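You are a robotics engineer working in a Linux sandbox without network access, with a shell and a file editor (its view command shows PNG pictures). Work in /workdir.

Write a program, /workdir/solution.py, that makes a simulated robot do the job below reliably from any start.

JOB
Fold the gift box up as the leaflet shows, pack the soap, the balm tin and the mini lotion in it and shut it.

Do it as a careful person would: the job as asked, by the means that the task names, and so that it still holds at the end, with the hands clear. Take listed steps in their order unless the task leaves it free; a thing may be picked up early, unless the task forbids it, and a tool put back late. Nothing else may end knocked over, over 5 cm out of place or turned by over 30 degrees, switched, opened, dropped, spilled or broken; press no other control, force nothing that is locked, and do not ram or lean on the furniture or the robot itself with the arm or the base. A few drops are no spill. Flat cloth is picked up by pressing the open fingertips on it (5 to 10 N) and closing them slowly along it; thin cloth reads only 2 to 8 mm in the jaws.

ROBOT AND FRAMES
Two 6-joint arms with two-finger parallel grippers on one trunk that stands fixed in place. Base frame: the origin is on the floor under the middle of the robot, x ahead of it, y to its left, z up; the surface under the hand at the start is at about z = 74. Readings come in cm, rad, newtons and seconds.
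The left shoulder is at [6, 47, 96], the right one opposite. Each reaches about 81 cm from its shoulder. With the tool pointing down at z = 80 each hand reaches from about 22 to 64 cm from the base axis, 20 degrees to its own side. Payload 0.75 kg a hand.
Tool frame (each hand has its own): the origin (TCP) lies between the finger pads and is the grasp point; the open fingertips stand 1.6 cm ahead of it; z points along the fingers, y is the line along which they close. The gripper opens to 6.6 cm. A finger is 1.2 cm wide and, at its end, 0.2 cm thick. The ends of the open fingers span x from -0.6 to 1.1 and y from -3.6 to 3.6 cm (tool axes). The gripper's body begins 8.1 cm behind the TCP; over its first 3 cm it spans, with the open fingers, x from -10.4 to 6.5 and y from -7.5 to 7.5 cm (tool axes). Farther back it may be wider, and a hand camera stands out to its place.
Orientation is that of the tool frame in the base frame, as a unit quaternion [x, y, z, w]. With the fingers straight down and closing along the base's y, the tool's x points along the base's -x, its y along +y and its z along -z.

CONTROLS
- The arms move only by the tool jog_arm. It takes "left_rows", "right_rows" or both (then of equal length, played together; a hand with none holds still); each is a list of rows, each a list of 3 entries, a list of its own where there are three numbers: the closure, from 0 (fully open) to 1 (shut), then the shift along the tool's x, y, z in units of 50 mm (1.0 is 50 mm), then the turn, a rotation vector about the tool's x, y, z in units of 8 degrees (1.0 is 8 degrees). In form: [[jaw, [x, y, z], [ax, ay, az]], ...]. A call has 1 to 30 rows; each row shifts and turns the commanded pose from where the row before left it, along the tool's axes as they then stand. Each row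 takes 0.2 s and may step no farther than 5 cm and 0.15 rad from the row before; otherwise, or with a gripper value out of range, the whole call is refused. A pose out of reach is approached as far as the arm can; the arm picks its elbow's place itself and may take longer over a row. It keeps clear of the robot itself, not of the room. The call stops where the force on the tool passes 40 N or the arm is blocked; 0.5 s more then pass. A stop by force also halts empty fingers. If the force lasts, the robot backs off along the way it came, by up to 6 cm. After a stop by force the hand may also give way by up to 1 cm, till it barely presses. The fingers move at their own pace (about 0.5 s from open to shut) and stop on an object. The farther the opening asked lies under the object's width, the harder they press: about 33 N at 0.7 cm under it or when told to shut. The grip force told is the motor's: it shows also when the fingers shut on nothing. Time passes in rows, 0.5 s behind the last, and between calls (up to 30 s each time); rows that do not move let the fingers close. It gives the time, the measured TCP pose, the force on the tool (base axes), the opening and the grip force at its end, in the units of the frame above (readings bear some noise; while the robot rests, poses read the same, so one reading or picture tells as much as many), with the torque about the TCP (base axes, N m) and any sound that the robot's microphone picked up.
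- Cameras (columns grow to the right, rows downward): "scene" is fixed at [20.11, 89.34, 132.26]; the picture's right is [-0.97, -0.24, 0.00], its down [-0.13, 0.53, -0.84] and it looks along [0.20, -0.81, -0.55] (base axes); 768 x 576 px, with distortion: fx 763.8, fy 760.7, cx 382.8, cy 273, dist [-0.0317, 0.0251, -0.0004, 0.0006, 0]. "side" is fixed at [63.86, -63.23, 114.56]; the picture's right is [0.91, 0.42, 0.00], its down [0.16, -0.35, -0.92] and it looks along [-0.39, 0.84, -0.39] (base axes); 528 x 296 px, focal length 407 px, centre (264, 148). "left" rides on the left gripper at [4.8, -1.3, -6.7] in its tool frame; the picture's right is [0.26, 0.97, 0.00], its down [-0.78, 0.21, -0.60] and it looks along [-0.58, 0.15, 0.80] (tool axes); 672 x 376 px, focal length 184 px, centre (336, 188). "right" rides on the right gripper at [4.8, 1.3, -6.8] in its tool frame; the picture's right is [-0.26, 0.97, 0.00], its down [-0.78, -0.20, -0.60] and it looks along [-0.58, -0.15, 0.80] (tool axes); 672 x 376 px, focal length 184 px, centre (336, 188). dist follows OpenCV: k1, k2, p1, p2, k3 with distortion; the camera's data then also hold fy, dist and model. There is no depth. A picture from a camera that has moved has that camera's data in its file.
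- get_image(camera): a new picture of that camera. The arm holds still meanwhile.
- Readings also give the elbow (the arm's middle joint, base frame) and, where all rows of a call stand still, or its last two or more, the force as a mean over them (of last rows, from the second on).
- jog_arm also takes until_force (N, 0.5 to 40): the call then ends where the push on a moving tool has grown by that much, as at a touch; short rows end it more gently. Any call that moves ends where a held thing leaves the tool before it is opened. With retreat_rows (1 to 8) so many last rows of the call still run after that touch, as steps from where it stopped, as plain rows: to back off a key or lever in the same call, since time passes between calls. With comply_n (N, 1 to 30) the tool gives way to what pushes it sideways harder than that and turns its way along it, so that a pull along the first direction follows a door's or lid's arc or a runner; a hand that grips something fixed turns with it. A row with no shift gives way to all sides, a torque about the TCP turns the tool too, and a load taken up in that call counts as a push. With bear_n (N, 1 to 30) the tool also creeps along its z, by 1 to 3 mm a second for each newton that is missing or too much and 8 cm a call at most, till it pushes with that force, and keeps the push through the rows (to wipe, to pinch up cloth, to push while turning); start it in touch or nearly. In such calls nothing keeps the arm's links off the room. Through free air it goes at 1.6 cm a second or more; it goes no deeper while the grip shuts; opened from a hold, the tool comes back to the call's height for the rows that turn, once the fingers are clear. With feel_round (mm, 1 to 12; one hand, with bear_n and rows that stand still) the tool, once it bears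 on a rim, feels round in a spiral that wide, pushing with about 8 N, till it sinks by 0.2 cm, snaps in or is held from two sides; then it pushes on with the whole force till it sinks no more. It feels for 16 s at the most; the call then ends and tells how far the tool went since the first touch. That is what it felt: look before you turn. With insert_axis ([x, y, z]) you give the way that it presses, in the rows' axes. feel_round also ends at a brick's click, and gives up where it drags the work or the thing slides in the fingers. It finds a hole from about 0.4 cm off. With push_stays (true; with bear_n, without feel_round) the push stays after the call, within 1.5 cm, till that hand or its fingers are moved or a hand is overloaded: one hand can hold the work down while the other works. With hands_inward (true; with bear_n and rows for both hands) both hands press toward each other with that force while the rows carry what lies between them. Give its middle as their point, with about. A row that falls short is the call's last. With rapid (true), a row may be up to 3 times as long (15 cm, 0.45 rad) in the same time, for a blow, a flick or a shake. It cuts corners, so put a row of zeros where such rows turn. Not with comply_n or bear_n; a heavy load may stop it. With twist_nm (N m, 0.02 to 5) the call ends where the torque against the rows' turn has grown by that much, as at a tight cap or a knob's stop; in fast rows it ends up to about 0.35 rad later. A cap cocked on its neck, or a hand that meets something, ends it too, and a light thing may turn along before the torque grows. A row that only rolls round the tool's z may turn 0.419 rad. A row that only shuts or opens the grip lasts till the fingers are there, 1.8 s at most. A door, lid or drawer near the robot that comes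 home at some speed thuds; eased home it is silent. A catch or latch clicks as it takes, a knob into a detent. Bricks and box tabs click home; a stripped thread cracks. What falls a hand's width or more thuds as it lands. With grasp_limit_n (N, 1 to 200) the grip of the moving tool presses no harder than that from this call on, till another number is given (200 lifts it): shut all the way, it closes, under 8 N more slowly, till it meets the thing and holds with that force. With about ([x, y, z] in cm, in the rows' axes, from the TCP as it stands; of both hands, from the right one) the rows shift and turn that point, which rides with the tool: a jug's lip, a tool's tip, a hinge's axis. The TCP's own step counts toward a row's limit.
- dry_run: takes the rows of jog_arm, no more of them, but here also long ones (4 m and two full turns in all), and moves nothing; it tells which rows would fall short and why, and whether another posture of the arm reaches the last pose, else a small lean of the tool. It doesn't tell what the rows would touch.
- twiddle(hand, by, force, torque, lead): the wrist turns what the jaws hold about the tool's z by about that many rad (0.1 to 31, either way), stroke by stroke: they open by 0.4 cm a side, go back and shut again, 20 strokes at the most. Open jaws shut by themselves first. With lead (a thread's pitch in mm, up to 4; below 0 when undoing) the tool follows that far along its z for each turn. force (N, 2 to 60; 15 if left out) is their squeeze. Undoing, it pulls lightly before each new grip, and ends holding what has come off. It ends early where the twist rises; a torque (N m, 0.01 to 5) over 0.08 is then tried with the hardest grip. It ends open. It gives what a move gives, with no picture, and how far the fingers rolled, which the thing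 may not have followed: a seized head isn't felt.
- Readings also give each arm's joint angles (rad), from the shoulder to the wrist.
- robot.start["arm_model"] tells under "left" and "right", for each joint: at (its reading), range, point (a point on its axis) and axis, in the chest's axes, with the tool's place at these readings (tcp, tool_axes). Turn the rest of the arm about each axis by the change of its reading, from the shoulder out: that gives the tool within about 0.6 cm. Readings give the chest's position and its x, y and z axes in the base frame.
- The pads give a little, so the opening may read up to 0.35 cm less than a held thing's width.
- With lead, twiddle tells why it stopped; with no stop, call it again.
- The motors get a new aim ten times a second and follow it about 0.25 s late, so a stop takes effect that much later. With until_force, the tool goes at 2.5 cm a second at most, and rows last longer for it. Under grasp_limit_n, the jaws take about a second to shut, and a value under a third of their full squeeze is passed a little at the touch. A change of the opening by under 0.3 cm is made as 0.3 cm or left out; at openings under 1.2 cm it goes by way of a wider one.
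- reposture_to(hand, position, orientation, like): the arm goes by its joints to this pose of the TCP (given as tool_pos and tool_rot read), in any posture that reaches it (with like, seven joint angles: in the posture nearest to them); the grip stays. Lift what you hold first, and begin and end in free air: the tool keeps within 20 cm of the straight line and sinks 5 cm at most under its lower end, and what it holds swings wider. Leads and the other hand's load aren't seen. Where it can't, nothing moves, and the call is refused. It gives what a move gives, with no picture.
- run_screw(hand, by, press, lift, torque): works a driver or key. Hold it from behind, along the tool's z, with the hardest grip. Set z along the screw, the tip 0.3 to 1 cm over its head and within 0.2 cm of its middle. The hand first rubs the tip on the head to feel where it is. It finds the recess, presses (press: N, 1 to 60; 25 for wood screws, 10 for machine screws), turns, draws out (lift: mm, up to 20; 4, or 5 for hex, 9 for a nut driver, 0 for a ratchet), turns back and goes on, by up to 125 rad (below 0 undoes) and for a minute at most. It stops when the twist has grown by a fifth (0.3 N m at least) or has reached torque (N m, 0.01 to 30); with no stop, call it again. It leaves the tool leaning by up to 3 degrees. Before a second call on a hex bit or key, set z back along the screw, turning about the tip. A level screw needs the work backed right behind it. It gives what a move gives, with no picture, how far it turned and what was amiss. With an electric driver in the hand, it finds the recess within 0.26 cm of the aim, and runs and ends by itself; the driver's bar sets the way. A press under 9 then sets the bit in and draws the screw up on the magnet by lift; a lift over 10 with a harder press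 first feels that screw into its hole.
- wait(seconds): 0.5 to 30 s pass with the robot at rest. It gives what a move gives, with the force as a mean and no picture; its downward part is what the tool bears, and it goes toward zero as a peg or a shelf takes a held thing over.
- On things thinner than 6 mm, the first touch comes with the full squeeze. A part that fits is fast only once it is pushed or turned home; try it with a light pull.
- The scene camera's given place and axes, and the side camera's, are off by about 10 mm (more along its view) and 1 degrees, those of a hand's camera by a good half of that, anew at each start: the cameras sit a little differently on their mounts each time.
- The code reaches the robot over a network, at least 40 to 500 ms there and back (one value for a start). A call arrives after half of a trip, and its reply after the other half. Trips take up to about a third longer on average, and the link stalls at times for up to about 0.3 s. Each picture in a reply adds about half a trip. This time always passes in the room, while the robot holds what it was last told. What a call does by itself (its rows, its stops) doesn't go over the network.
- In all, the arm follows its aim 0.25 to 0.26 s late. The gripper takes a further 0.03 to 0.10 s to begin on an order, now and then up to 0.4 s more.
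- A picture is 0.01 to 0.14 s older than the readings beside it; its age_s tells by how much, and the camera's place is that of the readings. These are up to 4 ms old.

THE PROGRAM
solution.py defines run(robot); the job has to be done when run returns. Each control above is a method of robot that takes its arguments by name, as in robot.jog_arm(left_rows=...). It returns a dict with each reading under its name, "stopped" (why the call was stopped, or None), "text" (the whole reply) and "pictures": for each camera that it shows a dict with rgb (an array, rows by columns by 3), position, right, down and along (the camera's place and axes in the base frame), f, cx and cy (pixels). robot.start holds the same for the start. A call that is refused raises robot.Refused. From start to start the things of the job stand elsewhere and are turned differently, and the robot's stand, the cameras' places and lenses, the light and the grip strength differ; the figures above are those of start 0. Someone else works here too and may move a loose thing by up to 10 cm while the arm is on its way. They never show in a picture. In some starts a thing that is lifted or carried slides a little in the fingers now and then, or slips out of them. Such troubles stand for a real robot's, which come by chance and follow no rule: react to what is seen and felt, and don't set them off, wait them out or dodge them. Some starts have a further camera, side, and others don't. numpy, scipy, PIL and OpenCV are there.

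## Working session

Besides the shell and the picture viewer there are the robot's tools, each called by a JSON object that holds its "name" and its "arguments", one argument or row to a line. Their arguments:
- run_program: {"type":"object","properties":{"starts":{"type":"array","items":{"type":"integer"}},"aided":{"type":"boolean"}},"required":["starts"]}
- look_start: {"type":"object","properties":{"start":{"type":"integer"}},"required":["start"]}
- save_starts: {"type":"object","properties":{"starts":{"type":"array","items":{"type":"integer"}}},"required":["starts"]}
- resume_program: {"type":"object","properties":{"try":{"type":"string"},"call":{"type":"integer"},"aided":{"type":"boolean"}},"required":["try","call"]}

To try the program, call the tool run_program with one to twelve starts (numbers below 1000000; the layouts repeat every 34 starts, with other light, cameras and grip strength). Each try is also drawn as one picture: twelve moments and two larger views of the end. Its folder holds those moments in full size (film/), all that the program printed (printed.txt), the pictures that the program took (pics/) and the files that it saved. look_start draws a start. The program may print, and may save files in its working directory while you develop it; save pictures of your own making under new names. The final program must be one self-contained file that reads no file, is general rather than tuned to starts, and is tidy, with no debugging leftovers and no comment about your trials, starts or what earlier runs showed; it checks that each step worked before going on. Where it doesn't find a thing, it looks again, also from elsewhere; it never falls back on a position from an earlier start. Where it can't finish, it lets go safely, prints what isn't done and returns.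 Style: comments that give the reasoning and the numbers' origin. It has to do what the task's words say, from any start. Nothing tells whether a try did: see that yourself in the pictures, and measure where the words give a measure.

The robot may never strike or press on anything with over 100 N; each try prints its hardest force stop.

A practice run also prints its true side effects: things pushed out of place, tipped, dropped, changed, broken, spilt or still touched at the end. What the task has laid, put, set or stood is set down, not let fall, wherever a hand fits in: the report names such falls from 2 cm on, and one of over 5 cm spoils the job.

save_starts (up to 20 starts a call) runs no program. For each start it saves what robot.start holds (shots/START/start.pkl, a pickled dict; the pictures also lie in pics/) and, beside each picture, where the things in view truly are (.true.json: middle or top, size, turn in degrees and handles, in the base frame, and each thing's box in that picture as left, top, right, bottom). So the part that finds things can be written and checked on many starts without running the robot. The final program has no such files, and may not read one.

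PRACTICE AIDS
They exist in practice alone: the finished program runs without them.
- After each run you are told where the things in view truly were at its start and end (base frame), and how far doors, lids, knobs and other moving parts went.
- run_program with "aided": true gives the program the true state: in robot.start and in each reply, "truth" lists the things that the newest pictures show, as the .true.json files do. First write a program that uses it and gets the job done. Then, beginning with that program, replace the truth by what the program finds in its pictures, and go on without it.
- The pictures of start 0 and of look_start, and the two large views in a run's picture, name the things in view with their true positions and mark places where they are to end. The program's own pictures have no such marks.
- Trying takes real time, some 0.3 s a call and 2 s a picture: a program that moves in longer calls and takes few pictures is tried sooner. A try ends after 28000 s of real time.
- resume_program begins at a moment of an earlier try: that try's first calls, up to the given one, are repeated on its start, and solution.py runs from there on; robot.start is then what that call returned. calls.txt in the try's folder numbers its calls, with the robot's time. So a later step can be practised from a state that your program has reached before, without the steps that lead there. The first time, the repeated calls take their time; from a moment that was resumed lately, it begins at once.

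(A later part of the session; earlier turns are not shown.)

{"name": "run_program", "arguments": {
  "starts": [1025,1026,1027,1028,1029,1030,1031,1032,1033,1034,1039,1049]
}}

```text
start 1025: the program ran to its end; ended at 961 s after 385 calls; force stops 0; side effects: none; picture: runs/129_start1025/film.png
truly, at the start (base frame, cm): gift box middle [42.9, 4.1, 74.1], turned 6.0 degrees; soap middle [50.8, -34.2, 75.9], turned -166.0 degrees; gift box inside top [42.8, 4.3, 74.3], turned 6.0 degrees; balm tin middle [48.5, -25.7, 75.8], turned 178.0 degrees; mini lotion middle [48.3, -16.8, 75.9], turned -87.0 degrees; gift box left side middle [31.9, 2.9, 74.1], turned to 0.0 degrees (shut 90.0, open 0.0); gift box left front ear middle [32.9, -6.5, 74.1], turned to -0.0 degrees (shut 90.0, open 0.0); gift box left back ear middle [30.9, 12.1, 74.1], turned to 0.0 degrees (shut 90.0, open 0.0); parts board middle [49.5, -25.5, 74.4], turned -172.0 degrees; gift box front wall middle [43.9, -5.1, 74.1], turned to -0.0 degrees (shut 90.0, open 0.0); gift box back wall middle [41.8, 13.4, 74.1], turned to -0.0 degrees (shut 90.0, open 0.0); gift box wall top middle [44.2, -7.9, 74.1], turned to -0.0 degrees (shut 90.0, open 0.0); gift box inner wall middle [44.5, -10.5, 74.1], turned to 0.0 degrees (shut 90.0, open 0.0); gift box left lid wing middle [30.9, 21.3, 74.1], turned to 0.0 degrees (shut 90.0, open 0.0); gift box right side middle [53.9, 5.4, 74.1], turned to 0.0 degrees (shut 90.0, open 0.0); gift box lid middle [40.9, 22.1, 74.1], turned to -0.0 degrees (shut 90.0, open 0.0)
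truly, at the end (base frame, cm): gift box middle [38.8, 16.0, 74.1], turned 13.0 degrees; soap middle [35.9, 13.6, 75.4], turned 8.0 degrees; gift box inside top [38.7, 16.1, 74.3], turned 13.0 degrees; balm tin middle [43.4, 15.4, 75.3], turned -76.0 degrees; mini lotion middle [38.5, 19.7, 75.4], turned -77.0 degrees; gift box back wall middle [37.2, 22.8, 76.6], turned to 87.8 degrees (shut 90.0, open 0.0); gift box left back ear middle [31.4, 21.0, 76.6], turned to 89.4 degrees (shut 90.0, open 0.0); gift box right back ear middle [43.1, 23.7, 76.6], turned to 89.4 degrees (shut 90.0, open 0.0); parts board middle [49.5, -25.5, 74.4], turned -172.0 degrees; gift box lid middle [38.6, 16.6, 78.8], turned to 93.3 degrees (shut 90.0, open 0.0); gift box left lid wing middle [30.6, 14.5, 77.0], turned to 87.7 degrees (shut 90.0, open 0.0); gift box left side middle [30.3, 14.0, 76.6], turned to 89.4 degrees (shut 90.0, open 0.0); gift box right lid wing middle [46.7, 18.2, 77.0], turned to 88.0 degrees (shut 90.0, open 0.0); gift box right side middle [47.2, 17.9, 76.6], turned to 89.4 degrees (shut 90.0, open 0.0); gift box wall top middle [40.3, 9.5, 78.9], turned to 91.7 degrees (shut 90.0, open 0.0); gift box lid flap middle [40.1, 10.3, 76.7], turned to 86.5 degrees (shut 90.0, open 0.0)
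truly, parts that move: gift box left side turns from 90 (shut) to 0 (open) degrees: 0 at the start, 0 to 143.3 on the way, 89.4 at the end; gift box left front ear turns from 90 (shut) to 0 (open) degrees: -0 at the start, -20.3 to 150.8 on the way, 89.6 at the end; gift box left back ear turns from 90 (shut) to 0 (open) degrees: 0 at the start, -20.3 to 149.2 on the way, 89.4 at the end; gift box front wall turns from 90 (shut) to 0 (open) degrees: -0 at the start, -4.8 to 90.2 on the way, 89.4 at the end; gift box back wall turns from 90 (shut) to 0 (open) degrees: -0 at the start, -1.3 to 90.5 on the way, 87.8 at the end; gift box wall top turns from 90 (shut) to 0 (open) degrees: -0 at the start, -0.3 to 97.6 on the way, 91.7 at the end; gift box inner wall turns from 90 (shut) to 0 (open) degrees: 0 at the start, 0 to 108.5 on the way, 87.4 at the end; gift box left lid wing turns from 90 (shut) to 0 (open) degrees: 0 at the start, 0 to 143.7 on the way, 87.7 at the end
The box is folded, packed and shut.

start 1026: the program ran to its end; ended at 897 s after 439 calls; force stops 0; side effects: none; picture: runs/129_start1026/film.png
truly, at the start (base frame, cm): gift box middle [43.8, 16.8, 74.1], turned -14.0 degrees; soap middle [40.5, -23.5, 75.9], turned 122.0 degrees; gift box inside top [43.9, 17.0, 74.3], turned -14.0 degrees; balm tin middle [48.0, -18.8, 75.8], turned 106.0 degrees; mini lotion middle [56.4, -16.0, 75.9], turned -159.0 degrees; parts board middle [48.4, -19.7, 74.4], turned 116.0 degrees; gift box left front ear middle [30.7, 10.4, 74.1], turned to -0.0 degrees (shut 90.0, open 0.0); gift box left side middle [33.1, 19.6, 74.1], turned to -0.0 degrees (shut 90.0, open 0.0); gift box front wall middle [41.5, 7.8, 74.1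], turned to -0.0 degrees (shut 90.0, open 0.0); gift box wall top middle [40.8, 5.1, 74.1], turned to -0.0 degrees (shut 90.0, open 0.0); gift box inner wall middle [40.1, 2.5, 74.1], turned to 0.0 degrees (shut 90.0, open 0.0); gift box left back ear middle [35.4, 28.5, 74.1], turned to 0.0 degrees (shut 90.0, open 0.0); gift box back wall middle [46.1, 25.9, 74.1], turned to -0.0 degrees (shut 90.0, open 0.0); gift box right front ear middle [52.2, 4.9, 74.1], turned to -0.0 degrees (shut 90.0, open 0.0); gift box right side middle [54.5, 14.1, 74.1], turned to 0.0 degrees (shut 90.0, open 0.0); gift box left lid wing middle [38.7, 37.1, 74.1], turned to 0.0 degrees (shut 90.0, open 0.0)
truly, at the end (base frame, cm): gift box middle [39.2, 16.7, 74.1], turned 13.0 degrees; soap middle [36.7, 14.3, 75.4], turned -169.0 degrees; gift box inside top [39.2, 16.8, 74.3], turned 13.0 degrees; balm tin middle [43.8, 16.4, 75.3], turned -155.0 degrees; mini lotion middle [39.0, 20.7, 75.4], turned -76.0 degrees; gift box back wall middle [37.6, 23.5, 76.6], turned to 87.8 degrees (shut 90.0, open 0.0); gift box left back ear middle [31.9, 21.7, 76.6], turned to 89.4 degrees (shut 90.0, open 0.0); gift box right back ear middle [43.5, 24.5, 76.6], turned to 89.4 degrees (shut 90.0, open 0.0); parts board middle [48.4, -19.7, 74.4], turned 116.0 degrees; gift box lid middle [39.1, 17.3, 78.8], turned to 93.8 degrees (shut 90.0, open 0.0); gift box left lid wing middle [31.1, 15.2, 77.0], turned to 87.8 degrees (shut 90.0, open 0.0); gift box right lid wing middle [47.2, 19.0, 77.0], turned to 87.8 degrees (shut 90.0, open 0.0); gift box left side middle [30.8, 14.7, 76.6], turned to 89.5 degrees (shut 90.0, open 0.0); gift box right side middle [47.6, 18.7, 76.6], turned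 to 89.5 degrees (shut 90.0, open 0.0); gift box wall top middle [40.7, 10.3, 78.9], turned to 92.4 degrees (shut 90.0, open 0.0); gift box lid flap middle [40.5, 11.0, 76.6], turned to 85.9 degrees (shut 90.0, open 0.0)
truly, parts that move: gift box left front ear turns from 90 (shut) to 0 (open) degrees: -0 at the start, -19.7 to 150.6 on the way, 89.6 at the end; gift box left side turns from 90 (shut) to 0 (open) degrees: -0 at the start, -0 to 143.1 on the way, 89.5 at the end; gift box front wall turns from 90 (shut) to 0 (open) degrees: -0 at the start, -1.6 to 90.2 on the way, 89.4 at the end; gift box wall top turns from 90 (shut) to 0 (open) degrees: -0 at the start, -0.3 to 97.2 on the way, 92.4 at the end; gift box inner wall turns from 90 (shut) to 0 (open) degrees: 0 at the start, 0 to 108.4 on the way, 86.8 at the end; gift box left back ear turns from 90 (shut) to 0 (open) degrees: 0 at the start, -19.7 to 149.7 on the way, 89.4 at the end; gift box back wall turns from 90 (shut) to 0 (open) degrees: -0 at the start, -1.4 to 90.5 on the way, 87.8 at the end; gift box right front ear turns from 90 (shut) to 0 (open) degrees: -0 at the start, -14.1 to 147.2 on the way, 89.6 at the end
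The box is folded, packed and shut.

start 1027: the program ran to its end; ended at 876 s after 380 calls; force stops 0; side effects: none; picture: runs/129_start1027/film.png
truly, at the start (base frame, cm): gift box middle [40.9, 7.1, 74.1], turned 19.0 degrees; soap middle [41.9, -29.4, 75.9], turned 149.0 degrees; gift box inside top [40.9, 7.3, 74.3], turned 19.0 degrees; balm tin middle [46.3, -21.8, 75.8], turned 133.0 degrees; mini lotion middle [52.5, -15.4, 75.9], turned -132.0 degrees; parts board middle [47.1, -22.4, 74.4], turned 143.0 degrees; gift box left side middle [30.5, 3.5, 74.1], turned to 0.0 degrees (shut 90.0, open 0.0); gift box left back ear middle [27.5, 12.3, 74.1], turned to 0.0 degrees (shut 90.0, open 0.0); gift box back wall middle [37.9, 16.0, 74.1], turned to -0.0 degrees (shut 90.0, open 0.0); gift box inner wall middle [45.8, -6.8, 74.1], turned to 0.0 degrees (shut 90.0, open 0.0); gift box front wall middle [44.0, -1.7, 74.1], turned to -0.0 degrees (shut 90.0, open 0.0); gift box left front ear middle [33.6, -5.5, 74.1], turned to -0.0 degrees (shut 90.0, open 0.0); gift box wall top middle [44.9, -4.3, 74.1], turned to -0.0 degrees (shut 90.0, open 0.0); gift box left lid wing middle [25.5, 21.3, 74.1], turned to 0.0 degrees (shut 90.0, open 0.0); gift box lid middle [35.0, 24.3, 74.1], turned to -0.0 degrees (shut 90.0, open 0.0); gift box right side middle [51.4, 10.8, 74.1], turned to 0.0 degrees (shut 90.0, open 0.0)
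truly, at the end (base frame, cm): gift box middle [40.0, 17.2, 74.1], turned 14.0 degrees; soap middle [37.4, 14.9, 75.4], turned -169.0 degrees; gift box inside top [40.0, 17.4, 74.3], turned 14.0 degrees; balm tin middle [44.6, 16.8, 75.3], turned -124.0 degrees; mini lotion middle [39.8, 21.0, 75.4], turned -77.0 degrees; gift box back wall middle [38.3, 24.0, 76.6], turned to 87.5 degrees (shut 90.0, open 0.0); parts board middle [47.1, -22.4, 74.4], turned 143.0 degrees; gift box left back ear middle [32.6, 22.2, 76.6], turned to 89.4 degrees (shut 90.0, open 0.0); gift box right back ear middle [44.2, 25.0, 76.6], turned to 89.4 degrees (shut 90.0, open 0.0); gift box lid middle [39.9, 17.9, 78.8], turned to 93.5 degrees (shut 90.0, open 0.0); gift box left lid wing middle [31.9, 15.6, 77.0], turned to 87.7 degrees (shut 90.0, open 0.0); gift box right lid wing middle [48.0, 19.6, 77.0], turned to 87.7 degrees (shut 90.0, open 0.0); gift box left side middle [31.6, 15.1, 76.6], turned to 89.4 degrees (shut 90.0, open 0.0); gift box right side middle [48.5, 19.3, 76.6], turned to 89.4 degrees (shut 90.0, open 0.0); gift box wall top middle [41.6, 10.8, 78.9], turned to 91.7 degrees (shut 90.0, open 0.0); gift box lid flap middle [41.4, 11.6, 76.8], turned to 86.1 degrees (shut 90.0, open 0.0)
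truly, parts that move: gift box left side turns from 90 (shut) to 0 (open) degrees: 0 at the start, 0 to 143.4 on the way, 89.4 at the end; gift box left back ear turns from 90 (shut) to 0 (open) degrees: 0 at the start, -20.6 to 150.2 on the way, 89.4 at the end; gift box back wall turns from 90 (shut) to 0 (open) degrees: -0 at the start, -1.3 to 90.5 on the way, 87.5 at the end; gift box inner wall turns from 90 (shut) to 0 (open) degrees: 0 at the start, 0 to 110.3 on the way, 87.4 at the end; gift box front wall turns from 90 (shut) to 0 (open) degrees: -0 at the start, -1.2 to 90.6 on the way, 89.4 at the end; gift box left front ear turns from 90 (shut) to 0 (open) degrees: -0 at the start, -20.6 to 150.2 on the way, 89.6 at the end; gift box wall top turns from 90 (shut) to 0 (open) degrees: -0 at the start, -0.3 to 97.8 on the way, 91.7 at the end; gift box left lid wing turns from 90 (shut) to 0 (open) degrees: 0 at the start, -0.4 to 142.9 on the way, 87.7 at the end
The box is folded, packed and shut.

start 1028: the program ran to its end; ended at 825 s after 380 calls; force stops 0; side effects: none; picture: runs/129_start1028/film.png
truly, at the start (base frame, cm): gift box middle [49.1, 22.2, 74.1], turned 26.0 degrees; soap middle [41.8, -11.8, 75.9], turned 90.0 degrees; gift box inside top [49.0, 22.4, 74.3], turned 26.0 degrees; balm tin middle [50.6, -11.8, 75.8], turned 74.0 degrees; mini lotion middle [59.2, -13.8, 75.9], turned 169.0 degrees; gift box left side middle [39.1, 17.5, 74.1], turned to 0.0 degrees (shut 90.0, open 0.0); gift box left back ear middle [35.1, 25.8, 74.1], turned to 0.0 degrees (shut 90.0, open 0.0); parts board middle [50.5, -12.8, 74.4], turned 84.0 degrees; gift box left front ear middle [43.2, 8.9, 74.1],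 turned to -0.0 degrees (shut 90.0, open 0.0); gift box back wall middle [45.0, 30.7, 74.1], turned to -0.0 degrees (shut 90.0, open 0.0); gift box left lid wing middle [32.1, 34.5, 74.1], turned to 0.0 degrees (shut 90.0, open 0.0); gift box front wall middle [53.1, 13.8, 74.1], turned to -0.0 degrees (shut 90.0, open 0.0); gift box lid middle [41.2, 38.6, 74.1], turned to 0.0 degrees (shut 90.0, open 0.0); gift box wall top middle [54.3, 11.4, 74.1], turned to -0.0 degrees (shut 90.0, open 0.0); gift box inner wall middle [55.4, 8.9, 74.1], turned to 0.0 degrees (shut 90.0, open 0.0); gift box right side middle [59.0, 27.0, 74.1], turned to 0.0 degrees (shut 90.0, open 0.0)
truly, at the end (base frame, cm): gift box middle [39.4, 16.9, 74.1], turned 15.0 degrees; soap middle [37.1, 14.7, 75.4], turned -167.0 degrees; gift box inside top [39.4, 17.1, 74.3], turned 15.0 degrees; balm tin middle [44.5, 17.0, 75.3], turned 169.0 degrees; mini lotion middle [39.2, 21.0, 75.4], turned -75.0 degrees; gift box back wall middle [37.7, 23.6, 76.6], turned to 88.7 degrees (shut 90.0, open 0.0); gift box left back ear middle [32.0, 21.7, 76.6], turned to 91.0 degrees (shut 90.0, open 0.0); gift box right back ear middle [43.6, 24.7, 76.6], turned to 91.0 degrees (shut 90.0, open 0.0); gift box lid middle [39.3, 17.5, 78.7], turned to 93.6 degrees (shut 90.0, open 0.0); parts board middle [50.7, -12.7, 74.4], turned 84.0 degrees; gift box left lid wing middle [31.3, 15.2, 76.9], turned to 87.8 degrees (shut 90.0, open 0.0); gift box right lid wing middle [47.4, 19.3, 76.9], turned to 87.8 degrees (shut 90.0, open 0.0); gift box left side middle [31.1, 14.7, 76.6], turned to 89.6 degrees (shut 90.0, open 0.0); gift box right side middle [47.8, 19.1, 76.6], turned to 89.6 degrees (shut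 90.0, open 0.0); gift box wall top middle [41.1, 10.5, 79.0], turned to 88.3 degrees (shut 90.0, open 0.0); gift box lid flap middle [40.9, 11.3, 76.5], turned to 86.3 degrees (shut 90.0, open 0.0)
truly, parts that move: gift box left side turns from 90 (shut) to 0 (open) degrees: 0 at the start, 0 to 143.2 on the way, 89.6 at the end; gift box left back ear turns from 90 (shut) to 0 (open) degrees: 0 at the start, -19.9 to 149.7 on the way, 91 at the end; gift box left front ear turns from 90 (shut) to 0 (open) degrees: -0 at the start, -19.9 to 149.8 on the way, 89.6 at the end; gift box back wall turns from 90 (shut) to 0 (open) degrees: -0 at the start, -1.4 to 90.5 on the way, 88.7 at the end; gift box left lid wing turns from 90 (shut) to 0 (open) degrees: 0 at the start, 0 to 146 on the way, 87.8 at the end; gift box front wall turns from 90 (shut) to 0 (open) degrees: -0 at the start, -1.9 to 90.6 on the way, 89.4 at the end; gift box lid turns from 90 (shut) to 0 (open) degrees: 0 at the start, -0.2 to 93.6 on the way, 93.6 at the end; gift box wall top turns from 90 (shut) to 0 (open) degrees: -0 at the start, -0.3 to 97.4 on the way, 88.3 at the end
The box is folded, packed and shut.

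start 1029: the program ran to its end; ended at 874 s after 416 calls; force stops 0; side effects: none; picture: runs/129_start1029/film.png
truly, at the start (base frame, cm): gift box middle [44.8, 22.3, 74.1], turned 23.0 degrees; soap middle [56.6, -17.8, 75.9], turned -138.0 degrees; gift box inside top [44.7, 22.4, 74.3], turned 23.0 degrees; balm tin middle [50.6, -11.3, 75.8], turned -154.0 degrees; mini lotion middle [46.3, -3.6, 75.9], turned -59.0 degrees; gift box left back ear middle [31.0, 26.6, 74.1], turned to 0.0 degrees (shut 90.0, open 0.0); gift box back wall middle [41.2, 30.9, 74.1], turned to -0.0 degrees (shut 90.0, open 0.0); gift box left side middle [34.6, 18.0, 74.1], turned to 0.0 degrees (shut 90.0, open 0.0); gift box left lid wing middle [28.5, 35.5, 74.1], turned to 0.0 degrees (shut 90.0, open 0.0); gift box lid middle [37.8, 39.0, 74.1], turned to -0.0 degrees (shut 90.0, open 0.0); gift box front wall middle [48.4, 13.7, 74.1], turned to -0.0 degrees (shut 90.0, open 0.0); gift box left front ear middle [38.2, 9.3, 74.1], turned to -0.0 degrees (shut 90.0, open 0.0); gift box right back ear middle [51.4, 35.1, 74.1], turned to 0.0 degrees (shut 90.0, open 0.0); gift box right side middle [55.0, 26.5, 74.1], turned to 0.0 degrees (shut 90.0, open 0.0); gift box wall top middle [49.4, 11.1, 74.1], turned to -0.0 degrees (shut 90.0, open 0.0); gift box right lid wing middle [47.0, 43.1, 74.1], turned to 0.0 degrees (shut 90.0, open 0.0)
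truly, at the end (base frame, cm): gift box middle [39.9, 17.1, 74.1], turned 14.0 degrees; soap middle [37.5, 14.8, 75.4], turned 13.0 degrees; gift box inside top [39.9, 17.3, 74.3], turned 14.0 degrees; balm tin middle [44.8, 16.8, 75.3], turned -59.0 degrees; mini lotion middle [39.4, 21.0, 75.4], turned 104.0 degrees; gift box back wall middle [38.2, 23.9, 76.6], turned to 87.4 degrees (shut 90.0, open 0.0); gift box left back ear middle [32.5, 22.1, 76.6], turned to 89.4 degrees (shut 90.0, open 0.0); gift box right back ear middle [44.1, 24.9, 76.6], turned to 89.4 degrees (shut 90.0, open 0.0); gift box lid middle [39.7, 17.8, 78.8], turned to 93.4 degrees (shut 90.0, open 0.0); gift box left lid wing middle [31.8, 15.6, 77.0], turned to 87.8 degrees (shut 90.0, open 0.0); parts board middle [51.4, -10.7, 74.4], turned -144.0 degrees; gift box right lid wing middle [47.8, 19.5, 77.0], turned to 87.7 degrees (shut 90.0, open 0.0); gift box left side middle [31.5, 15.0, 76.6], turned to 89.4 degrees (shut 90.0, open 0.0); gift box right side middle [48.3, 19.2, 76.6], turned to 89.4 degrees (shut 90.0, open 0.0); gift box wall top middle [41.5, 10.7, 78.9], turned to 92.1 degrees (shut 90.0, open 0.0); gift box lid flap middle [41.3, 11.5, 76.8], turned to 86.2 degrees (shut 90.0, open 0.0)
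truly, parts that move: gift box left back ear turns from 90 (shut) to 0 (open) degrees: 0 at the start, -23.8 to 149.5 on the way, 89.4 at the end; gift box back wall turns from 90 (shut) to 0 (open) degrees: -0 at the start, -1.4 to 90.5 on the way, 87.4 at the end; gift box left side turns from 90 (shut) to 0 (open) degrees: 0 at the start, 0 to 144.6 on the way, 89.4 at the end; gift box left lid wing turns from 90 (shut) to 0 (open) degrees: 0 at the start, 0 to 146.9 on the way, 87.8 at the end; gift box lid turns from 90 (shut) to 0 (open) degrees: -0 at the start, -0.7 to 93.4 on the way, 93.4 at the end; gift box front wall turns from 90 (shut) to 0 (open) degrees: -0 at the start, -4.1 to 90.3 on the way, 89.4 at the end; gift box left front ear turns from 90 (shut) to 0 (open) degrees: -0 at the start, -23.9 to 150.5 on the way, 89.6 at the end; gift box right back ear turns from 90 (shut) to 0 (open) degrees: 0 at the start, -12.5 to 149.9 on the way, 89.4 at the end
The box is folded, packed and shut.

start 1030: the program ran to its end; ended at 858 s after 396 calls; force stops 0; side effects: none; picture: runs/129_start1030/film.png
truly, at the start (base frame, cm): gift box middle [36.1, 21.7, 74.1], turned -6.0 degrees; soap middle [36.7, -15.7, 75.9], turned 135.0 degrees; gift box inside top [36.1, 21.8, 74.3], turned -6.0 degrees; balm tin middle [43.0, -9.5, 75.8], turned 119.0 degrees; mini lotion middle [50.5, -4.8, 75.9], turned -146.0 degrees; gift box right back ear middle [47.9, 29.8, 74.1], turned to 0.0 degrees (shut 90.0, open 0.0); gift box back wall middle [36.9, 30.9, 74.1], turned to -0.0 degrees (shut 90.0, open 0.0); gift box right lid wing middle [47.8, 39.0, 74.1], turned to 0.0 degrees (shut 90.0, open 0.0); parts board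 middle [43.6, -10.2, 74.4], turned 129.0 degrees; gift box lid middle [37.8, 39.7, 74.1], turned to -0.0 degrees (shut 90.0, open 0.0); gift box inner wall middle [34.6, 7.0, 74.1], turned to 0.0 degrees (shut 90.0, open 0.0); gift box right side middle [47.1, 20.6, 74.1], turned to 0.0 degrees (shut 90.0, open 0.0); gift box wall top middle [34.9, 9.6, 74.1], turned to -0.0 degrees (shut 90.0, open 0.0); leaflet middle [68.0, 34.0, 87.3], turned -79.0 degrees; gift box lid flap middle [38.6, 48.0, 74.1], turned to 0.0 degrees (shut 90.0, open 0.0); gift box left back ear middle [25.9, 31.9, 74.1], turned to 0.0 degrees (shut 90.0, open 0.0)
truly, at the end (base frame, cm): gift box middle [38.9, 17.8, 74.1], turned 14.0 degrees; soap middle [35.9, 15.8, 75.4], turned -167.0 degrees; gift box inside top [38.9, 18.0, 74.3], turned 14.0 degrees; balm tin middle [43.6, 17.6, 75.3], turned -155.0 degrees; mini lotion middle [38.6, 22.2, 75.4], turned -76.0 degrees; gift box back wall middle [37.2, 24.6, 76.6], turned to 87.3 degrees (shut 90.0, open 0.0); gift box left back ear middle [31.5, 22.8, 76.6], turned to 89.4 degrees (shut 90.0, open 0.0); gift box right back ear middle [43.2, 25.7, 76.6], turned to 89.4 degrees (shut 90.0, open 0.0); parts board middle [43.6, -10.2, 74.4], turned 129.0 degrees; gift box lid middle [38.7, 18.5, 79.0], turned to 92.4 degrees (shut 90.0, open 0.0); gift box left lid wing middle [30.8, 16.3, 77.2], turned to 87.7 degrees (shut 90.0, open 0.0); gift box right lid wing middle [46.9, 20.2, 77.2], turned to 87.7 degrees (shut 90.0, open 0.0); gift box left side middle [30.5, 15.8, 76.6], turned to 89.2 degrees (shut 90.0, open 0.0); gift box right side middle [47.4, 19.9, 76.6], turned to 89.2 degrees (shut 90.0, open 0.0); gift box wall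 top middle [40.5, 11.4, 79.0], turned to 86.5 degrees (shut 90.0, open 0.0); gift box lid flap middle [40.3, 12.2, 77.0], turned to 87.1 degrees (shut 90.0, open 0.0)
truly, parts that move: gift box right back ear turns from 90 (shut) to 0 (open) degrees: 0 at the start, -13.2 to 149.5 on the way, 89.4 at the end; gift box back wall turns from 90 (shut) to 0 (open) degrees: -0 at the start, -1.3 to 90.5 on the way, 87.3 at the end; gift box right lid wing turns from 90 (shut) to 0 (open) degrees: 0 at the start, 0 to 146.5 on the way, 87.7 at the end; gift box lid turns from 90 (shut) to 0 (open) degrees: -0 at the start, -1.1 to 92.4 on the way, 92.4 at the end; gift box inner wall turns from 90 (shut) to 0 (open) degrees: 0 at the start, 0 to 110.6 on the way, 92.6 at the end; gift box right side turns from 90 (shut) to 0 (open) degrees: 0 at the start, 0 to 140.9 on the way, 89.2 at the end; gift box wall top turns from 90 (shut) to 0 (open) degrees: -0 at the start, -0.2 to 97.1 on the way, 86.5 at the end; gift box lid flap turns from 90 (shut) to 0 (open) degrees: 0 at the start, -21.3 to 105.6 on the way, 87.1 at the end
The box is folded, packed and shut.

start 1031: the program ran to its end; ended at 967 s after 404 calls; force stops 0; side effects: none; picture: runs/129_start1031/film.png
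truly, at the start (base frame, cm): gift box middle [38.3, 6.4, 74.1], turned -17.0 degrees; soap middle [53.2, -14.2, 75.9], turned -57.0 degrees; gift box inside top [38.4, 6.5, 74.3], turned -17.0 degrees; balm tin middle [45.8, -19.1, 75.8], turned -73.0 degrees; mini lotion middle [37.5, -22.1, 75.9], turned 22.0 degrees; gift box left side middle [27.7, 9.6, 74.1], turned to -0.0 degrees (shut 90.0, open 0.0); parts board middle [45.3, -18.2, 74.4], turned -63.0 degrees; gift box left front ear middle [25.0, 0.5, 74.1], turned to -0.0 degrees (shut 90.0, open 0.0); gift box front wall middle [35.6, -2.6, 74.1], turned to -0.0 degrees (shut 90.0, open 0.0); gift box inner wall middle [34.1, -7.8, 74.1], turned to 0.0 degrees (shut 90.0, open 0.0); gift box wall top middle [34.9, -5.2, 74.1], turned to -0.0 degrees (shut 90.0, open 0.0); gift box left back ear middle [30.4, 18.4, 74.1], turned to 0.0 degrees (shut 90.0, open 0.0); gift box back wall middle [41.0, 15.3, 74.1], turned to -0.0 degrees (shut 90.0, open 0.0); gift box right front ear middle [46.2, -5.9, 74.1], turned to -0.0 degrees (shut 90.0, open 0.0); gift box right side middle [48.9, 3.2, 74.1], turned to 0.0 degrees (shut 90.0, open 0.0); gift box left lid wing middle [34.1, 26.9, 74.1], turned to 0.0 degrees (shut 90.0, open 0.0)
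truly, at the end (base frame, cm): gift box middle [39.4, 16.3, 74.1], turned 15.0 degrees; soap middle [36.8, 14.0, 75.4], turned 14.0 degrees; gift box inside top [39.4, 16.5, 74.3], turned 15.0 degrees; balm tin middle [44.0, 16.2, 75.3], turned 24.0 degrees; mini lotion middle [39.0, 20.2, 75.4], turned 105.0 degrees; parts board middle [45.3, -18.2, 74.4], turned -63.0 degrees; gift box back wall middle [37.7, 23.1, 76.6], turned to 87.1 degrees (shut 90.0, open 0.0); gift box left back ear middle [32.0, 21.2, 76.6], turned to 89.4 degrees (shut 90.0, open 0.0); gift box right back ear middle [43.6, 24.2, 76.6], turned to 89.4 degrees (shut 90.0, open 0.0); gift box lid middle [39.3, 17.0, 79.3], turned to 90.1 degrees (shut 90.0, open 0.0); gift box left lid wing middle [31.3, 14.6, 77.5], turned to 87.7 degrees (shut 90.0, open 0.0); gift box right lid wing middle [47.4, 18.7, 77.5], turned to 87.7 degrees (shut 90.0, open 0.0); gift box left side middle [31.1, 14.1, 76.6], turned to 89.6 degrees (shut 90.0, open 0.0); gift box right side middle [47.8, 18.5, 76.6], turned to 89.6 degrees (shut 90.0, open 0.0); gift box wall top middle [41.1, 9.9, 78.9], turned to 93.1 degrees (shut 90.0, open 0.0); gift box lid flap middle [40.9, 10.7, 77.6], turned to 89.0 degrees (shut 90.0, open 0.0)
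truly, parts that move: gift box left side turns from 90 (shut) to 0 (open) degrees: -0 at the start, -0 to 144.3 on the way, 89.6 at the end; gift box left front ear turns from 90 (shut) to 0 (open) degrees: -0 at the start, -23 to 149.9 on the way, 89.6 at the end; gift box front wall turns from 90 (shut) to 0 (open) degrees: -0 at the start, -4.9 to 90.3 on the way, 89.4 at the end; gift box inner wall turns from 90 (shut) to 0 (open) degrees: 0 at the start, 0 to 107.9 on the way, 86 at the end; gift box wall top turns from 90 (shut) to 0 (open) degrees: -0 at the start, -0.4 to 97.5 on the way, 93.1 at the end; gift box left back ear turns from 90 (shut) to 0 (open) degrees: 0 at the start, -23 to 150.5 on the way, 89.4 at the end; gift box back wall turns from 90 (shut) to 0 (open) degrees: -0 at the start, -1.3 to 90.5 on the way, 87.1 at the end; gift box right front ear turns from 90 (shut) to 0 (open) degrees: -0 at the start, -21.4 to 148.7 on the way, 89.6 at the end
The box is folded, packed and shut.

start 1032: the program ran to its end; ended at 854 s after 373 calls; force stops 0; side effects: none; picture: runs/129_start1032/film.png
truly, at the start (base frame, cm): gift box middle [33.9, 14.7, 74.1], turned -8.0 degrees; soap middle [51.9, -15.5, 75.9], turned -61.0 degrees; gift box inside top [33.9, 14.9, 74.3], turned -8.0 degrees; balm tin middle [44.2, -19.8, 75.8], turned -77.0 degrees; mini lotion middle [35.7, -22.3, 75.9], turned 18.0 degrees; gift box back wall middle [35.1, 23.9, 74.1], turned to -0.0 degrees (shut 90.0, open 0.0); gift box right side middle [44.9, 13.3, 74.1], turned to 0.0 degrees (shut 90.0, open 0.0); gift box right back ear middle [46.1, 22.4, 74.1], turned to 0.0 degrees (shut 90.0, open 0.0); gift box front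 wall middle [32.7, 5.4, 74.1], turned to -0.0 degrees (shut 90.0, open 0.0); gift box left side middle [22.9, 16.1, 74.1], turned to 0.0 degrees (shut 90.0, open 0.0); gift box lid middle [36.3, 32.7, 74.1], turned to -0.0 degrees (shut 90.0, open 0.0); gift box right front ear middle [43.6, 3.8, 74.1], turned to -0.0 degrees (shut 90.0, open 0.0); gift box left back ear middle [24.2, 25.3, 74.1], turned to 0.0 degrees (shut 90.0, open 0.0); gift box wall top middle [32.3, 2.7, 74.1], turned to -0.0 degrees (shut 90.0, open 0.0); gift box right lid wing middle [46.2, 31.6, 74.1], turned to 0.0 degrees (shut 90.0, open 0.0); gift box inner wall middle [32.0, 0.1, 74.1], turned to 0.0 degrees (shut 90.0, open 0.0)
truly, at the end (base frame, cm): gift box middle [39.4, 17.2, 74.1], turned 14.0 degrees; soap middle [36.7, 14.9, 75.4], turned 13.0 degrees; gift box inside top [39.4, 17.3, 74.3], turned 14.0 degrees; balm tin middle [43.7, 16.9, 75.3], turned 21.0 degrees; mini lotion middle [38.9, 21.3, 75.4], turned 104.0 degrees; parts board middle [43.8, -18.9, 74.4], turned -67.0 degrees; gift box back wall middle [37.7, 24.0, 76.6], turned to 87.3 degrees (shut 90.0, open 0.0); gift box left back ear middle [32.0, 22.1, 76.6], turned to 89.4 degrees (shut 90.0, open 0.0); gift box right back ear middle [43.6, 25.0, 76.6], turned to 89.4 degrees (shut 90.0, open 0.0); gift box lid middle [39.3, 17.8, 79.0], turned to 92.6 degrees (shut 90.0, open 0.0); gift box left lid wing middle [31.3, 15.5, 77.2], turned to 87.7 degrees (shut 90.0, open 0.0); gift box right lid wing middle [47.3, 19.6, 77.2], turned to 87.7 degrees (shut 90.0, open 0.0); gift box left side middle [31.0, 15.0, 76.6], turned to 89.2 degrees (shut 90.0, open 0.0); gift box right side middle [47.8, 19.3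, 76.6], turned to 89.2 degrees (shut 90.0, open 0.0); gift box wall top middle [41.1, 10.8, 79.0], turned to 87.7 degrees (shut 90.0, open 0.0); gift box lid flap middle [40.9, 11.6, 77.0], turned to 87.0 degrees (shut 90.0, open 0.0)
truly, parts that move: gift box back wall turns from 90 (shut) to 0 (open) degrees: -0 at the start, -1.3 to 90.5 on the way, 87.3 at the end; gift box right side turns from 90 (shut) to 0 (open) degrees: 0 at the start, 0 to 142.9 on the way, 89.2 at the end; gift box right back ear turns from 90 (shut) to 0 (open) degrees: 0 at the start, -19.1 to 150.2 on the way, 89.4 at the end; gift box front wall turns from 90 (shut) to 0 (open) degrees: -0 at the start, -1 to 90.6 on the way, 89.4 at the end; gift box left side turns from 90 (shut) to 0 (open) degrees: 0 at the start, 0 to 143.2 on the way, 89.2 at the end; gift box lid turns from 90 (shut) to 0 (open) degrees: -0 at the start, -0.4 to 92.6 on the way, 92.6 at the end; gift box right front ear turns from 90 (shut) to 0 (open) degrees: -0 at the start, -19.2 to 149.1 on the way, 89.6 at the end; gift box left back ear turns from 90 (shut) to 0 (open) degrees: 0 at the start, -19.9 to 149.4 on the way, 89.4 at the end
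The box is folded, packed and shut.

start 1033: the program ran to its end; ended at 1041 s after 424 calls; force stops 0; side effects: none; picture: runs/129_start1033/film.png
truly, at the start (base frame, cm): gift box middle [36.6, 3.8, 74.1], turned 28.0 degrees; soap middle [35.6, -29.6, 75.9], turned 105.0 degrees; gift box inside top [36.5, 4.0, 74.3], turned 28.0 degrees; balm tin middle [44.1, -27.2, 75.8], turned 89.0 degrees; mini lotion middle [52.9, -26.8, 75.9], turned -176.0 degrees; gift box left side middle [26.8, -1.5, 74.1], turned to 0.0 degrees (shut 90.0, open 0.0); gift box left back ear middle [22.5, 6.7, 74.1], turned to 0.0 degrees (shut 90.0, open 0.0); gift box left front ear middle [31.4, -9.8, 74.1], turned to -0.0 degrees (shut 90.0, open 0.0); gift box front wall middle [41.0, -4.4, 74.1], turned to -0.0 degrees (shut 90.0, open 0.0); gift box back wall middle [32.2, 12.0, 74.1], turned to -0.0 degrees (shut 90.0, open 0.0); gift box wall top middle [42.3, -6.8, 74.1], turned to -0.0 degrees (shut 90.0, open 0.0); gift box inner wall middle [43.6, -9.2, 74.1], turned to -0.0 degrees (shut 90.0, open 0.0); gift box left lid wing middle [19.0, 15.3, 74.1], turned to 0.0 degrees (shut 90.0, open 0.0); gift box right side middle [46.3, 9.1, 74.1], turned to -0.0 degrees (shut 90.0, open 0.0); gift box lid middle [28.0, 19.8, 74.1], turned to -0.0 degrees (shut 90.0, open 0.0); gift box right back ear middle [41.9, 17.2, 74.1], turned to 0.0 degrees (shut 90.0, open 0.0)
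truly, at the end (base frame, cm): gift box middle [39.5, 17.4, 74.1], turned 15.0 degrees; soap middle [36.9, 14.9, 75.4], turned -169.0 degrees; gift box inside top [39.4, 17.5, 74.3], turned 15.0 degrees; balm tin middle [44.2, 17.2, 75.3], turned -165.0 degrees; mini lotion middle [39.2, 21.3, 75.4], turned -76.0 degrees; parts board middle [44.3, -28.2, 74.4], turned 99.0 degrees; gift box back wall middle [37.7, 24.2, 76.6], turned to 87.3 degrees (shut 90.0, open 0.0); gift box left back ear middle [32.0, 22.3, 76.6], turned to 89.4 degrees (shut 90.0, open 0.0); gift box right back ear middle [43.6, 25.3, 76.6], turned to 89.4 degrees (shut 90.0, open 0.0); gift box lid middle [39.3, 18.1, 78.9], turned to 92.6 degrees (shut 90.0, open 0.0); gift box left lid wing middle [31.4, 15.7, 77.2], turned to 87.7 degrees (shut 90.0, open 0.0); gift box right lid wing middle [47.4, 19.8, 77.2], turned to 87.7 degrees (shut 90.0, open 0.0); gift box left side middle [31.1, 15.2, 76.6], turned to 89.2 degrees (shut 90.0, open 0.0); gift box right side middle [47.9, 19.5, 76.6], turned to 89.2 degrees (shut 90.0, open 0.0); gift box wall top middle [41.1, 11.0, 79.0], turned to 88.5 degrees (shut 90.0, open 0.0); gift box lid flap middle [40.9, 11.8, 77.0], turned to 87.0 degrees (shut 90.0, open 0.0)
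truly, parts that move: gift box left side turns from 90 (shut) to 0 (open) degrees: 0 at the start, 0 to 142.9 on the way, 89.2 at the end; gift box left back ear turns from 90 (shut) to 0 (open) degrees: 0 at the start, -19.1 to 149.9 on the way, 89.4 at the end; gift box left front ear turns from 90 (shut) to 0 (open) degrees: -0 at the start, -19.1 to 149.9 on the way, 89.6 at the end; gift box front wall turns from 90 (shut) to 0 (open) degrees: -0 at the start, -1.3 to 90.5 on the way, 89.4 at the end; gift box back wall turns from 90 (shut) to 0 (open) degrees: -0 at the start, -1.4 to 90.5 on the way, 87.3 at the end; gift box wall top turns from 90 (shut) to 0 (open) degrees: -0 at the start, -0.2 to 97.2 on the way, 88.5 at the end; gift box inner wall turns from 90 (shut) to 0 (open) degrees: -0 at the start, -0 to 110.3 on the way, 90.6 at the end; gift box left lid wing turns from 90 (shut) to 0 (open) degrees: 0 at the start, -0.3 to 145.5 on the way, 87.7 at the end
The box is folded, packed and shut.

start 1034: the program ran to its end; ended at 959 s after 379 calls; force stops 0; side effects: none; picture: runs/129_start1034/film.png
truly, at the start (base frame, cm): gift box middle [34.3, 4.9, 74.1], turned -6.0 degrees; soap middle [46.5, -30.7, 75.9], turned -118.0 degrees; gift box inside top [34.3, 5.0, 74.3], turned -6.0 degrees; balm tin middle [38.7, -26.5, 75.8], turned -134.0 degrees; mini lotion middle [32.0, -20.7, 75.9], turned -39.0 degrees; parts board middle [39.3, -25.7, 74.4], turned -124.0 degrees; gift box left side middle [23.3, 6.1, 74.1], turned to 0.0 degrees (shut 90.0, open 0.0); gift box front wall middle [33.2, -4.4, 74.1], turned to -0.0 degrees (shut 90.0, open 0.0); gift box left front ear middle [22.2, -3.3, 74.1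], turned to -0.0 degrees (shut 90.0, open 0.0); gift box wall top middle [32.9, -7.1, 74.1], turned to -0.0 degrees (shut 90.0, open 0.0); gift box inner wall middle [32.6, -9.8, 74.1], turned to 0.0 degrees (shut 90.0, open 0.0); gift box back wall middle [35.3, 14.1, 74.1], turned to -0.0 degrees (shut 90.0, open 0.0); gift box left back ear middle [24.4, 15.3, 74.1], turned to 0.0 degrees (shut 90.0, open 0.0); gift box right side middle [45.3, 3.6, 74.1], turned to 0.0 degrees (shut 90.0, open 0.0); gift box right front ear middle [44.2, -5.8, 74.1], turned to -0.0 degrees (shut 90.0, open 0.0); gift box right back ear middle [46.3, 12.8, 74.1], turned to 0.0 degrees (shut 90.0, open 0.0)
truly, at the end (base frame, cm): gift box middle [39.6, 17.2, 74.1], turned 15.0 degrees; soap middle [37.0, 14.7, 75.4], turned 14.0 degrees; gift box inside top [39.5, 17.4, 74.3], turned 15.0 degrees; balm tin middle [44.3, 17.1, 75.3], turned -33.0 degrees; mini lotion middle [39.1, 21.0, 75.4], turned 104.0 degrees; parts board middle [39.3, -25.7, 74.4], turned -124.0 degrees; gift box back wall middle [37.7, 24.0, 76.6], turned to 87.7 degrees (shut 90.0, open 0.0); gift box left back ear middle [32.1, 22.0, 76.6], turned to 89.8 degrees (shut 90.0, open 0.0); gift box right back ear middle [43.6, 25.2, 76.6], turned to 89.7 degrees (shut 90.0, open 0.0); gift box lid middle [39.4, 17.9, 78.8], turned to 93.4 degrees (shut 90.0, open 0.0); gift box left lid wing middle [31.5, 15.5, 77.0], turned to 87.7 degrees (shut 90.0, open 0.0); gift box right lid wing middle [47.4, 19.8, 77.0], turned to 87.7 degrees (shut 90.0, open 0.0); gift box left side middle [31.2, 15.0, 76.6], turned to 89.4 degrees (shut 90.0, open 0.0); gift box right side middle [47.9, 19.5, 76.6], turned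 to 89.4 degrees (shut 90.0, open 0.0); gift box wall top middle [41.3, 10.9, 79.0], turned to 88.9 degrees (shut 90.0, open 0.0); gift box lid flap middle [41.1, 11.7, 76.7], turned to 86.3 degrees (shut 90.0, open 0.0)
truly, parts that move: gift box left side turns from 90 (shut) to 0 (open) degrees: 0 at the start, 0 to 142.9 on the way, 89.4 at the end; gift box front wall turns from 90 (shut) to 0 (open) degrees: -0 at the start, -4.9 to 90.5 on the way, 89.4 at the end; gift box left front ear turns from 90 (shut) to 0 (open) degrees: -0 at the start, -19 to 150.2 on the way, 89.6 at the end; gift box wall top turns from 90 (shut) to 0 (open) degrees: -0 at the start, -0.2 to 97.4 on the way, 88.9 at the end; gift box inner wall turns from 90 (shut) to 0 (open) degrees: 0 at the start, 0 to 110.6 on the way, 90.2 at the end; gift box back wall turns from 90 (shut) to 0 (open) degrees: -0 at the start, -1.2 to 90.5 on the way, 87.7 at the end; gift box left back ear turns from 90 (shut) to 0 (open) degrees: 0 at the start, -19 to 150 on the way, 89.8 at the end; gift box right side turns from 90 (shut) to 0 (open) degrees: 0 at the start, 0 to 140.9 on the way, 89.4 at the end
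The box is folded, packed and shut.

start 1039: the program ran to its end; ended at 1006 s after 458 calls; force stops 0; side effects: none; picture: runs/129_start1039/film.png
truly, at the start (base frame, cm): gift box middle [42.4, 11.0, 74.1], turned 23.0 degrees; soap middle [63.6, -17.8, 75.9], turned -59.0 degrees; gift box inside top [42.3, 11.2, 74.3], turned 23.0 degrees; balm tin middle [56.1, -22.4, 75.8], turned -75.0 degrees; mini lotion middle [47.7, -25.2, 75.9], turned 20.0 degrees; gift box left side middle [32.2, 6.8, 74.1], turned to 0.0 degrees (shut 90.0, open 0.0); gift box left back ear middle [28.6, 15.4, 74.1], turned to 0.0 degrees (shut 90.0, open 0.0); gift box left front ear middle [35.9, -2.0, 74.1], turned to -0.0 degrees (shut 90.0, open 0.0); gift box back wall middle [38.8, 19.7, 74.1], turned to -0.0 degrees (shut 90.0, open 0.0); gift box front wall middle [46.0, 2.4, 74.1], turned to -0.0 degrees (shut 90.0, open 0.0); gift box wall top middle [47.1, -0.1, 74.1], turned to -0.0 degrees (shut 90.0, open 0.0); gift box left lid wing middle [26.1, 24.2, 74.1], turned to 0.0 degrees (shut 90.0, open 0.0); gift box inner wall middle [48.1, -2.6, 74.1], turned to -0.0 degrees (shut 90.0, open 0.0); gift box lid middle [35.4, 27.8, 74.1], turned to -0.0 degrees (shut 90.0, open 0.0); gift box right side middle [52.6, 15.3, 74.1], turned to -0.0 degrees (shut 90.0, open 0.0); gift box right back ear middle [49.0, 23.9, 74.1], turned to 0.0 degrees (shut 90.0, open 0.0)
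truly, at the end (base frame, cm): gift box middle [39.2, 17.8, 74.1], turned 16.0 degrees; soap middle [36.8, 15.3, 75.4], turned 13.0 degrees; gift box inside top [39.1, 17.9, 74.3], turned 16.0 degrees; balm tin middle [43.9, 17.7, 75.3], turned 35.0 degrees; mini lotion middle [38.1, 21.5, 75.4], turned 107.0 degrees; gift box back wall middle [37.3, 24.5, 76.6], turned to 87.4 degrees (shut 90.0, open 0.0); gift box left back ear middle [31.6, 22.5, 76.6], turned to 89.4 degrees (shut 90.0, open 0.0); gift box right back ear middle [43.1, 25.7, 76.6], turned to 89.4 degrees (shut 90.0, open 0.0); gift box lid middle [39.0, 18.4, 78.9], turned to 92.9 degrees (shut 90.0, open 0.0); gift box left lid wing middle [31.1, 15.9, 77.1], turned to 87.7 degrees (shut 90.0, open 0.0); gift box right lid wing middle [47.0, 20.4, 77.1], turned to 87.7 degrees (shut 90.0, open 0.0); gift box left side middle [30.8, 15.4, 76.6], turned to 89.3 degrees (shut 90.0, open 0.0); parts board middle [55.7, -21.5, 74.4], turned -65.0 degrees; gift box right side middle [47.5, 20.1, 76.6], turned to 89.3 degrees (shut 90.0, open 0.0); gift box wall top middle [40.9, 11.4, 79.0], turned to 89.0 degrees (shut 90.0, open 0.0); gift box lid flap middle [40.7, 12.2, 76.9], turned to 86.7 degrees (shut 90.0, open 0.0)
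truly, parts that move: gift box left side turns from 90 (shut) to 0 (open) degrees: 0 at the start, 0 to 142.5 on the way, 89.3 at the end; gift box left back ear turns from 90 (shut) to 0 (open) degrees: 0 at the start, -18 to 149.8 on the way, 89.4 at the end; gift box left front ear turns from 90 (shut) to 0 (open) degrees: -0 at the start, -18 to 150 on the way, 89.6 at the end; gift box back wall turns from 90 (shut) to 0 (open) degrees: -0 at the start, -1.3 to 90.5 on the way, 87.4 at the end; gift box front wall turns from 90 (shut) to 0 (open) degrees: -0 at the start, -6.4 to 90.6 on the way, 89.4 at the end; gift box wall top turns from 90 (shut) to 0 (open) degrees: -0 at the start, -0.3 to 97.6 on the way, 89 at the end; gift box left lid wing turns from 90 (shut) to 0 (open) degrees: 0 at the start, 0 to 144.6 on the way, 87.7 at the end; gift box inner wall turns from 90 (shut) to 0 (open) degrees: -0 at the start, -0 to 109.1 on the way, 90.1 at the end
The box is folded, packed and shut.

start 1049: the program ran to its end; ended at 859 s after 412 calls; force stops 0; side effects: none; picture: runs/129_start1049/film.png
truly, at the start (base frame, cm): gift box middle [42.0, 16.3, 74.1], turned -28.0 degrees; soap middle [45.0, -11.5, 75.9], turned 117.0 degrees; gift box inside top [42.1, 16.4, 74.3], turned -28.0 degrees; balm tin middle [52.9, -7.4, 75.8], turned 101.0 degrees; mini lotion middle [61.4, -5.3, 75.9], turned -164.0 degrees; gift box left front ear middle [27.8, 13.1, 74.1], turned to -0.0 degrees (shut 90.0, open 0.0); gift box left side middle [32.2, 21.5, 74.1], turned to 0.0 degrees (shut 90.0, open 0.0); gift box front wall middle [37.6, 8.1, 74.1], turned to -0.0 degrees (shut 90.0, open 0.0); gift box wall top middle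 [36.3, 5.6, 74.1], turned to -0.0 degrees (shut 90.0, open 0.0); gift box inner wall middle [35.0, 3.3, 74.1], turned to 0.0 degrees (shut 90.0, open 0.0); gift box left back ear middle [36.6, 29.7, 74.1], turned to 0.0 degrees (shut 90.0, open 0.0); gift box back wall middle [46.4, 24.5, 74.1], turned to -0.0 degrees (shut 90.0, open 0.0); gift box right front ear middle [47.2, 2.7, 74.1], turned to -0.0 degrees (shut 90.0, open 0.0); gift box right side middle [51.8, 11.0, 74.1], turned to 0.0 degrees (shut 90.0, open 0.0); gift box left lid wing middle [41.9, 37.2, 74.1], turned to 0.0 degrees (shut 90.0, open 0.0); gift box right back ear middle [56.1, 19.2, 74.1], turned to 0.0 degrees (shut 90.0, open 0.0)
truly, at the end (base frame, cm): gift box middle [39.3, 17.3, 74.1], turned 15.0 degrees; soap middle [36.5, 15.1, 75.4], turned -167.0 degrees; gift box inside top [39.3, 17.5, 74.3], turned 15.0 degrees; balm tin middle [44.4, 17.4, 75.3], turned -165.0 degrees; mini lotion middle [38.7, 21.3, 75.4], turned -74.0 degrees; gift box back wall middle [37.5, 24.1, 76.6], turned to 87.3 degrees (shut 90.0, open 0.0); gift box left back ear middle [31.8, 22.2, 76.6], turned to 89.4 degrees (shut 90.0, open 0.0); gift box right back ear middle [43.4, 25.3, 76.6], turned to 89.4 degrees (shut 90.0, open 0.0); gift box lid middle [39.1, 18.0, 79.0], turned to 92.2 degrees (shut 90.0, open 0.0); gift box left lid wing middle [31.3, 15.6, 77.2], turned to 88.2 degrees (shut 90.0, open 0.0); gift box right lid wing middle [47.2, 19.9, 77.2], turned to 87.7 degrees (shut 90.0, open 0.0); gift box left side middle [30.9, 15.1, 76.6], turned to 89.1 degrees (shut 90.0, open 0.0); gift box right side middle [47.7, 19.6, 76.6], turned to 89.1 degrees (shut 90.0, open 0.0);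 parts board middle [53.2, -8.3, 74.4], turned 111.0 degrees; gift box wall top middle [41.1, 11.0, 79.0], turned to 86.9 degrees (shut 90.0, open 0.0); gift box lid flap middle [40.8, 11.8, 77.1], turned to 87.3 degrees (shut 90.0, open 0.0)
truly, parts that move: gift box left front ear turns from 90 (shut) to 0 (open) degrees: -0 at the start, -20.1 to 150.8 on the way, 89.6 at the end; gift box left side turns from 90 (shut) to 0 (open) degrees: 0 at the start, 0 to 143.2 on the way, 89.1 at the end; gift box front wall turns from 90 (shut) to 0 (open) degrees: -0 at the start, -1.3 to 90.6 on the way, 89.4 at the end; gift box wall top turns from 90 (shut) to 0 (open) degrees: -0 at the start, -0.4 to 97.2 on the way, 86.9 at the end; gift box inner wall turns from 90 (shut) to 0 (open) degrees: 0 at the start, 0 to 110.6 on the way, 92.2 at the end; gift box left back ear turns from 90 (shut) to 0 (open) degrees: 0 at the start, -20 to 149.6 on the way, 89.4 at the end; gift box back wall turns from 90 (shut) to 0 (open) degrees: -0 at the start, -1.4 to 90.5 on the way, 87.3 at the end; gift box right front ear turns from 90 (shut) to 0 (open) degrees: -0 at the start, -18.1 to 149 on the way, 89.6 at the end
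The box is folded, packed and shut.
```

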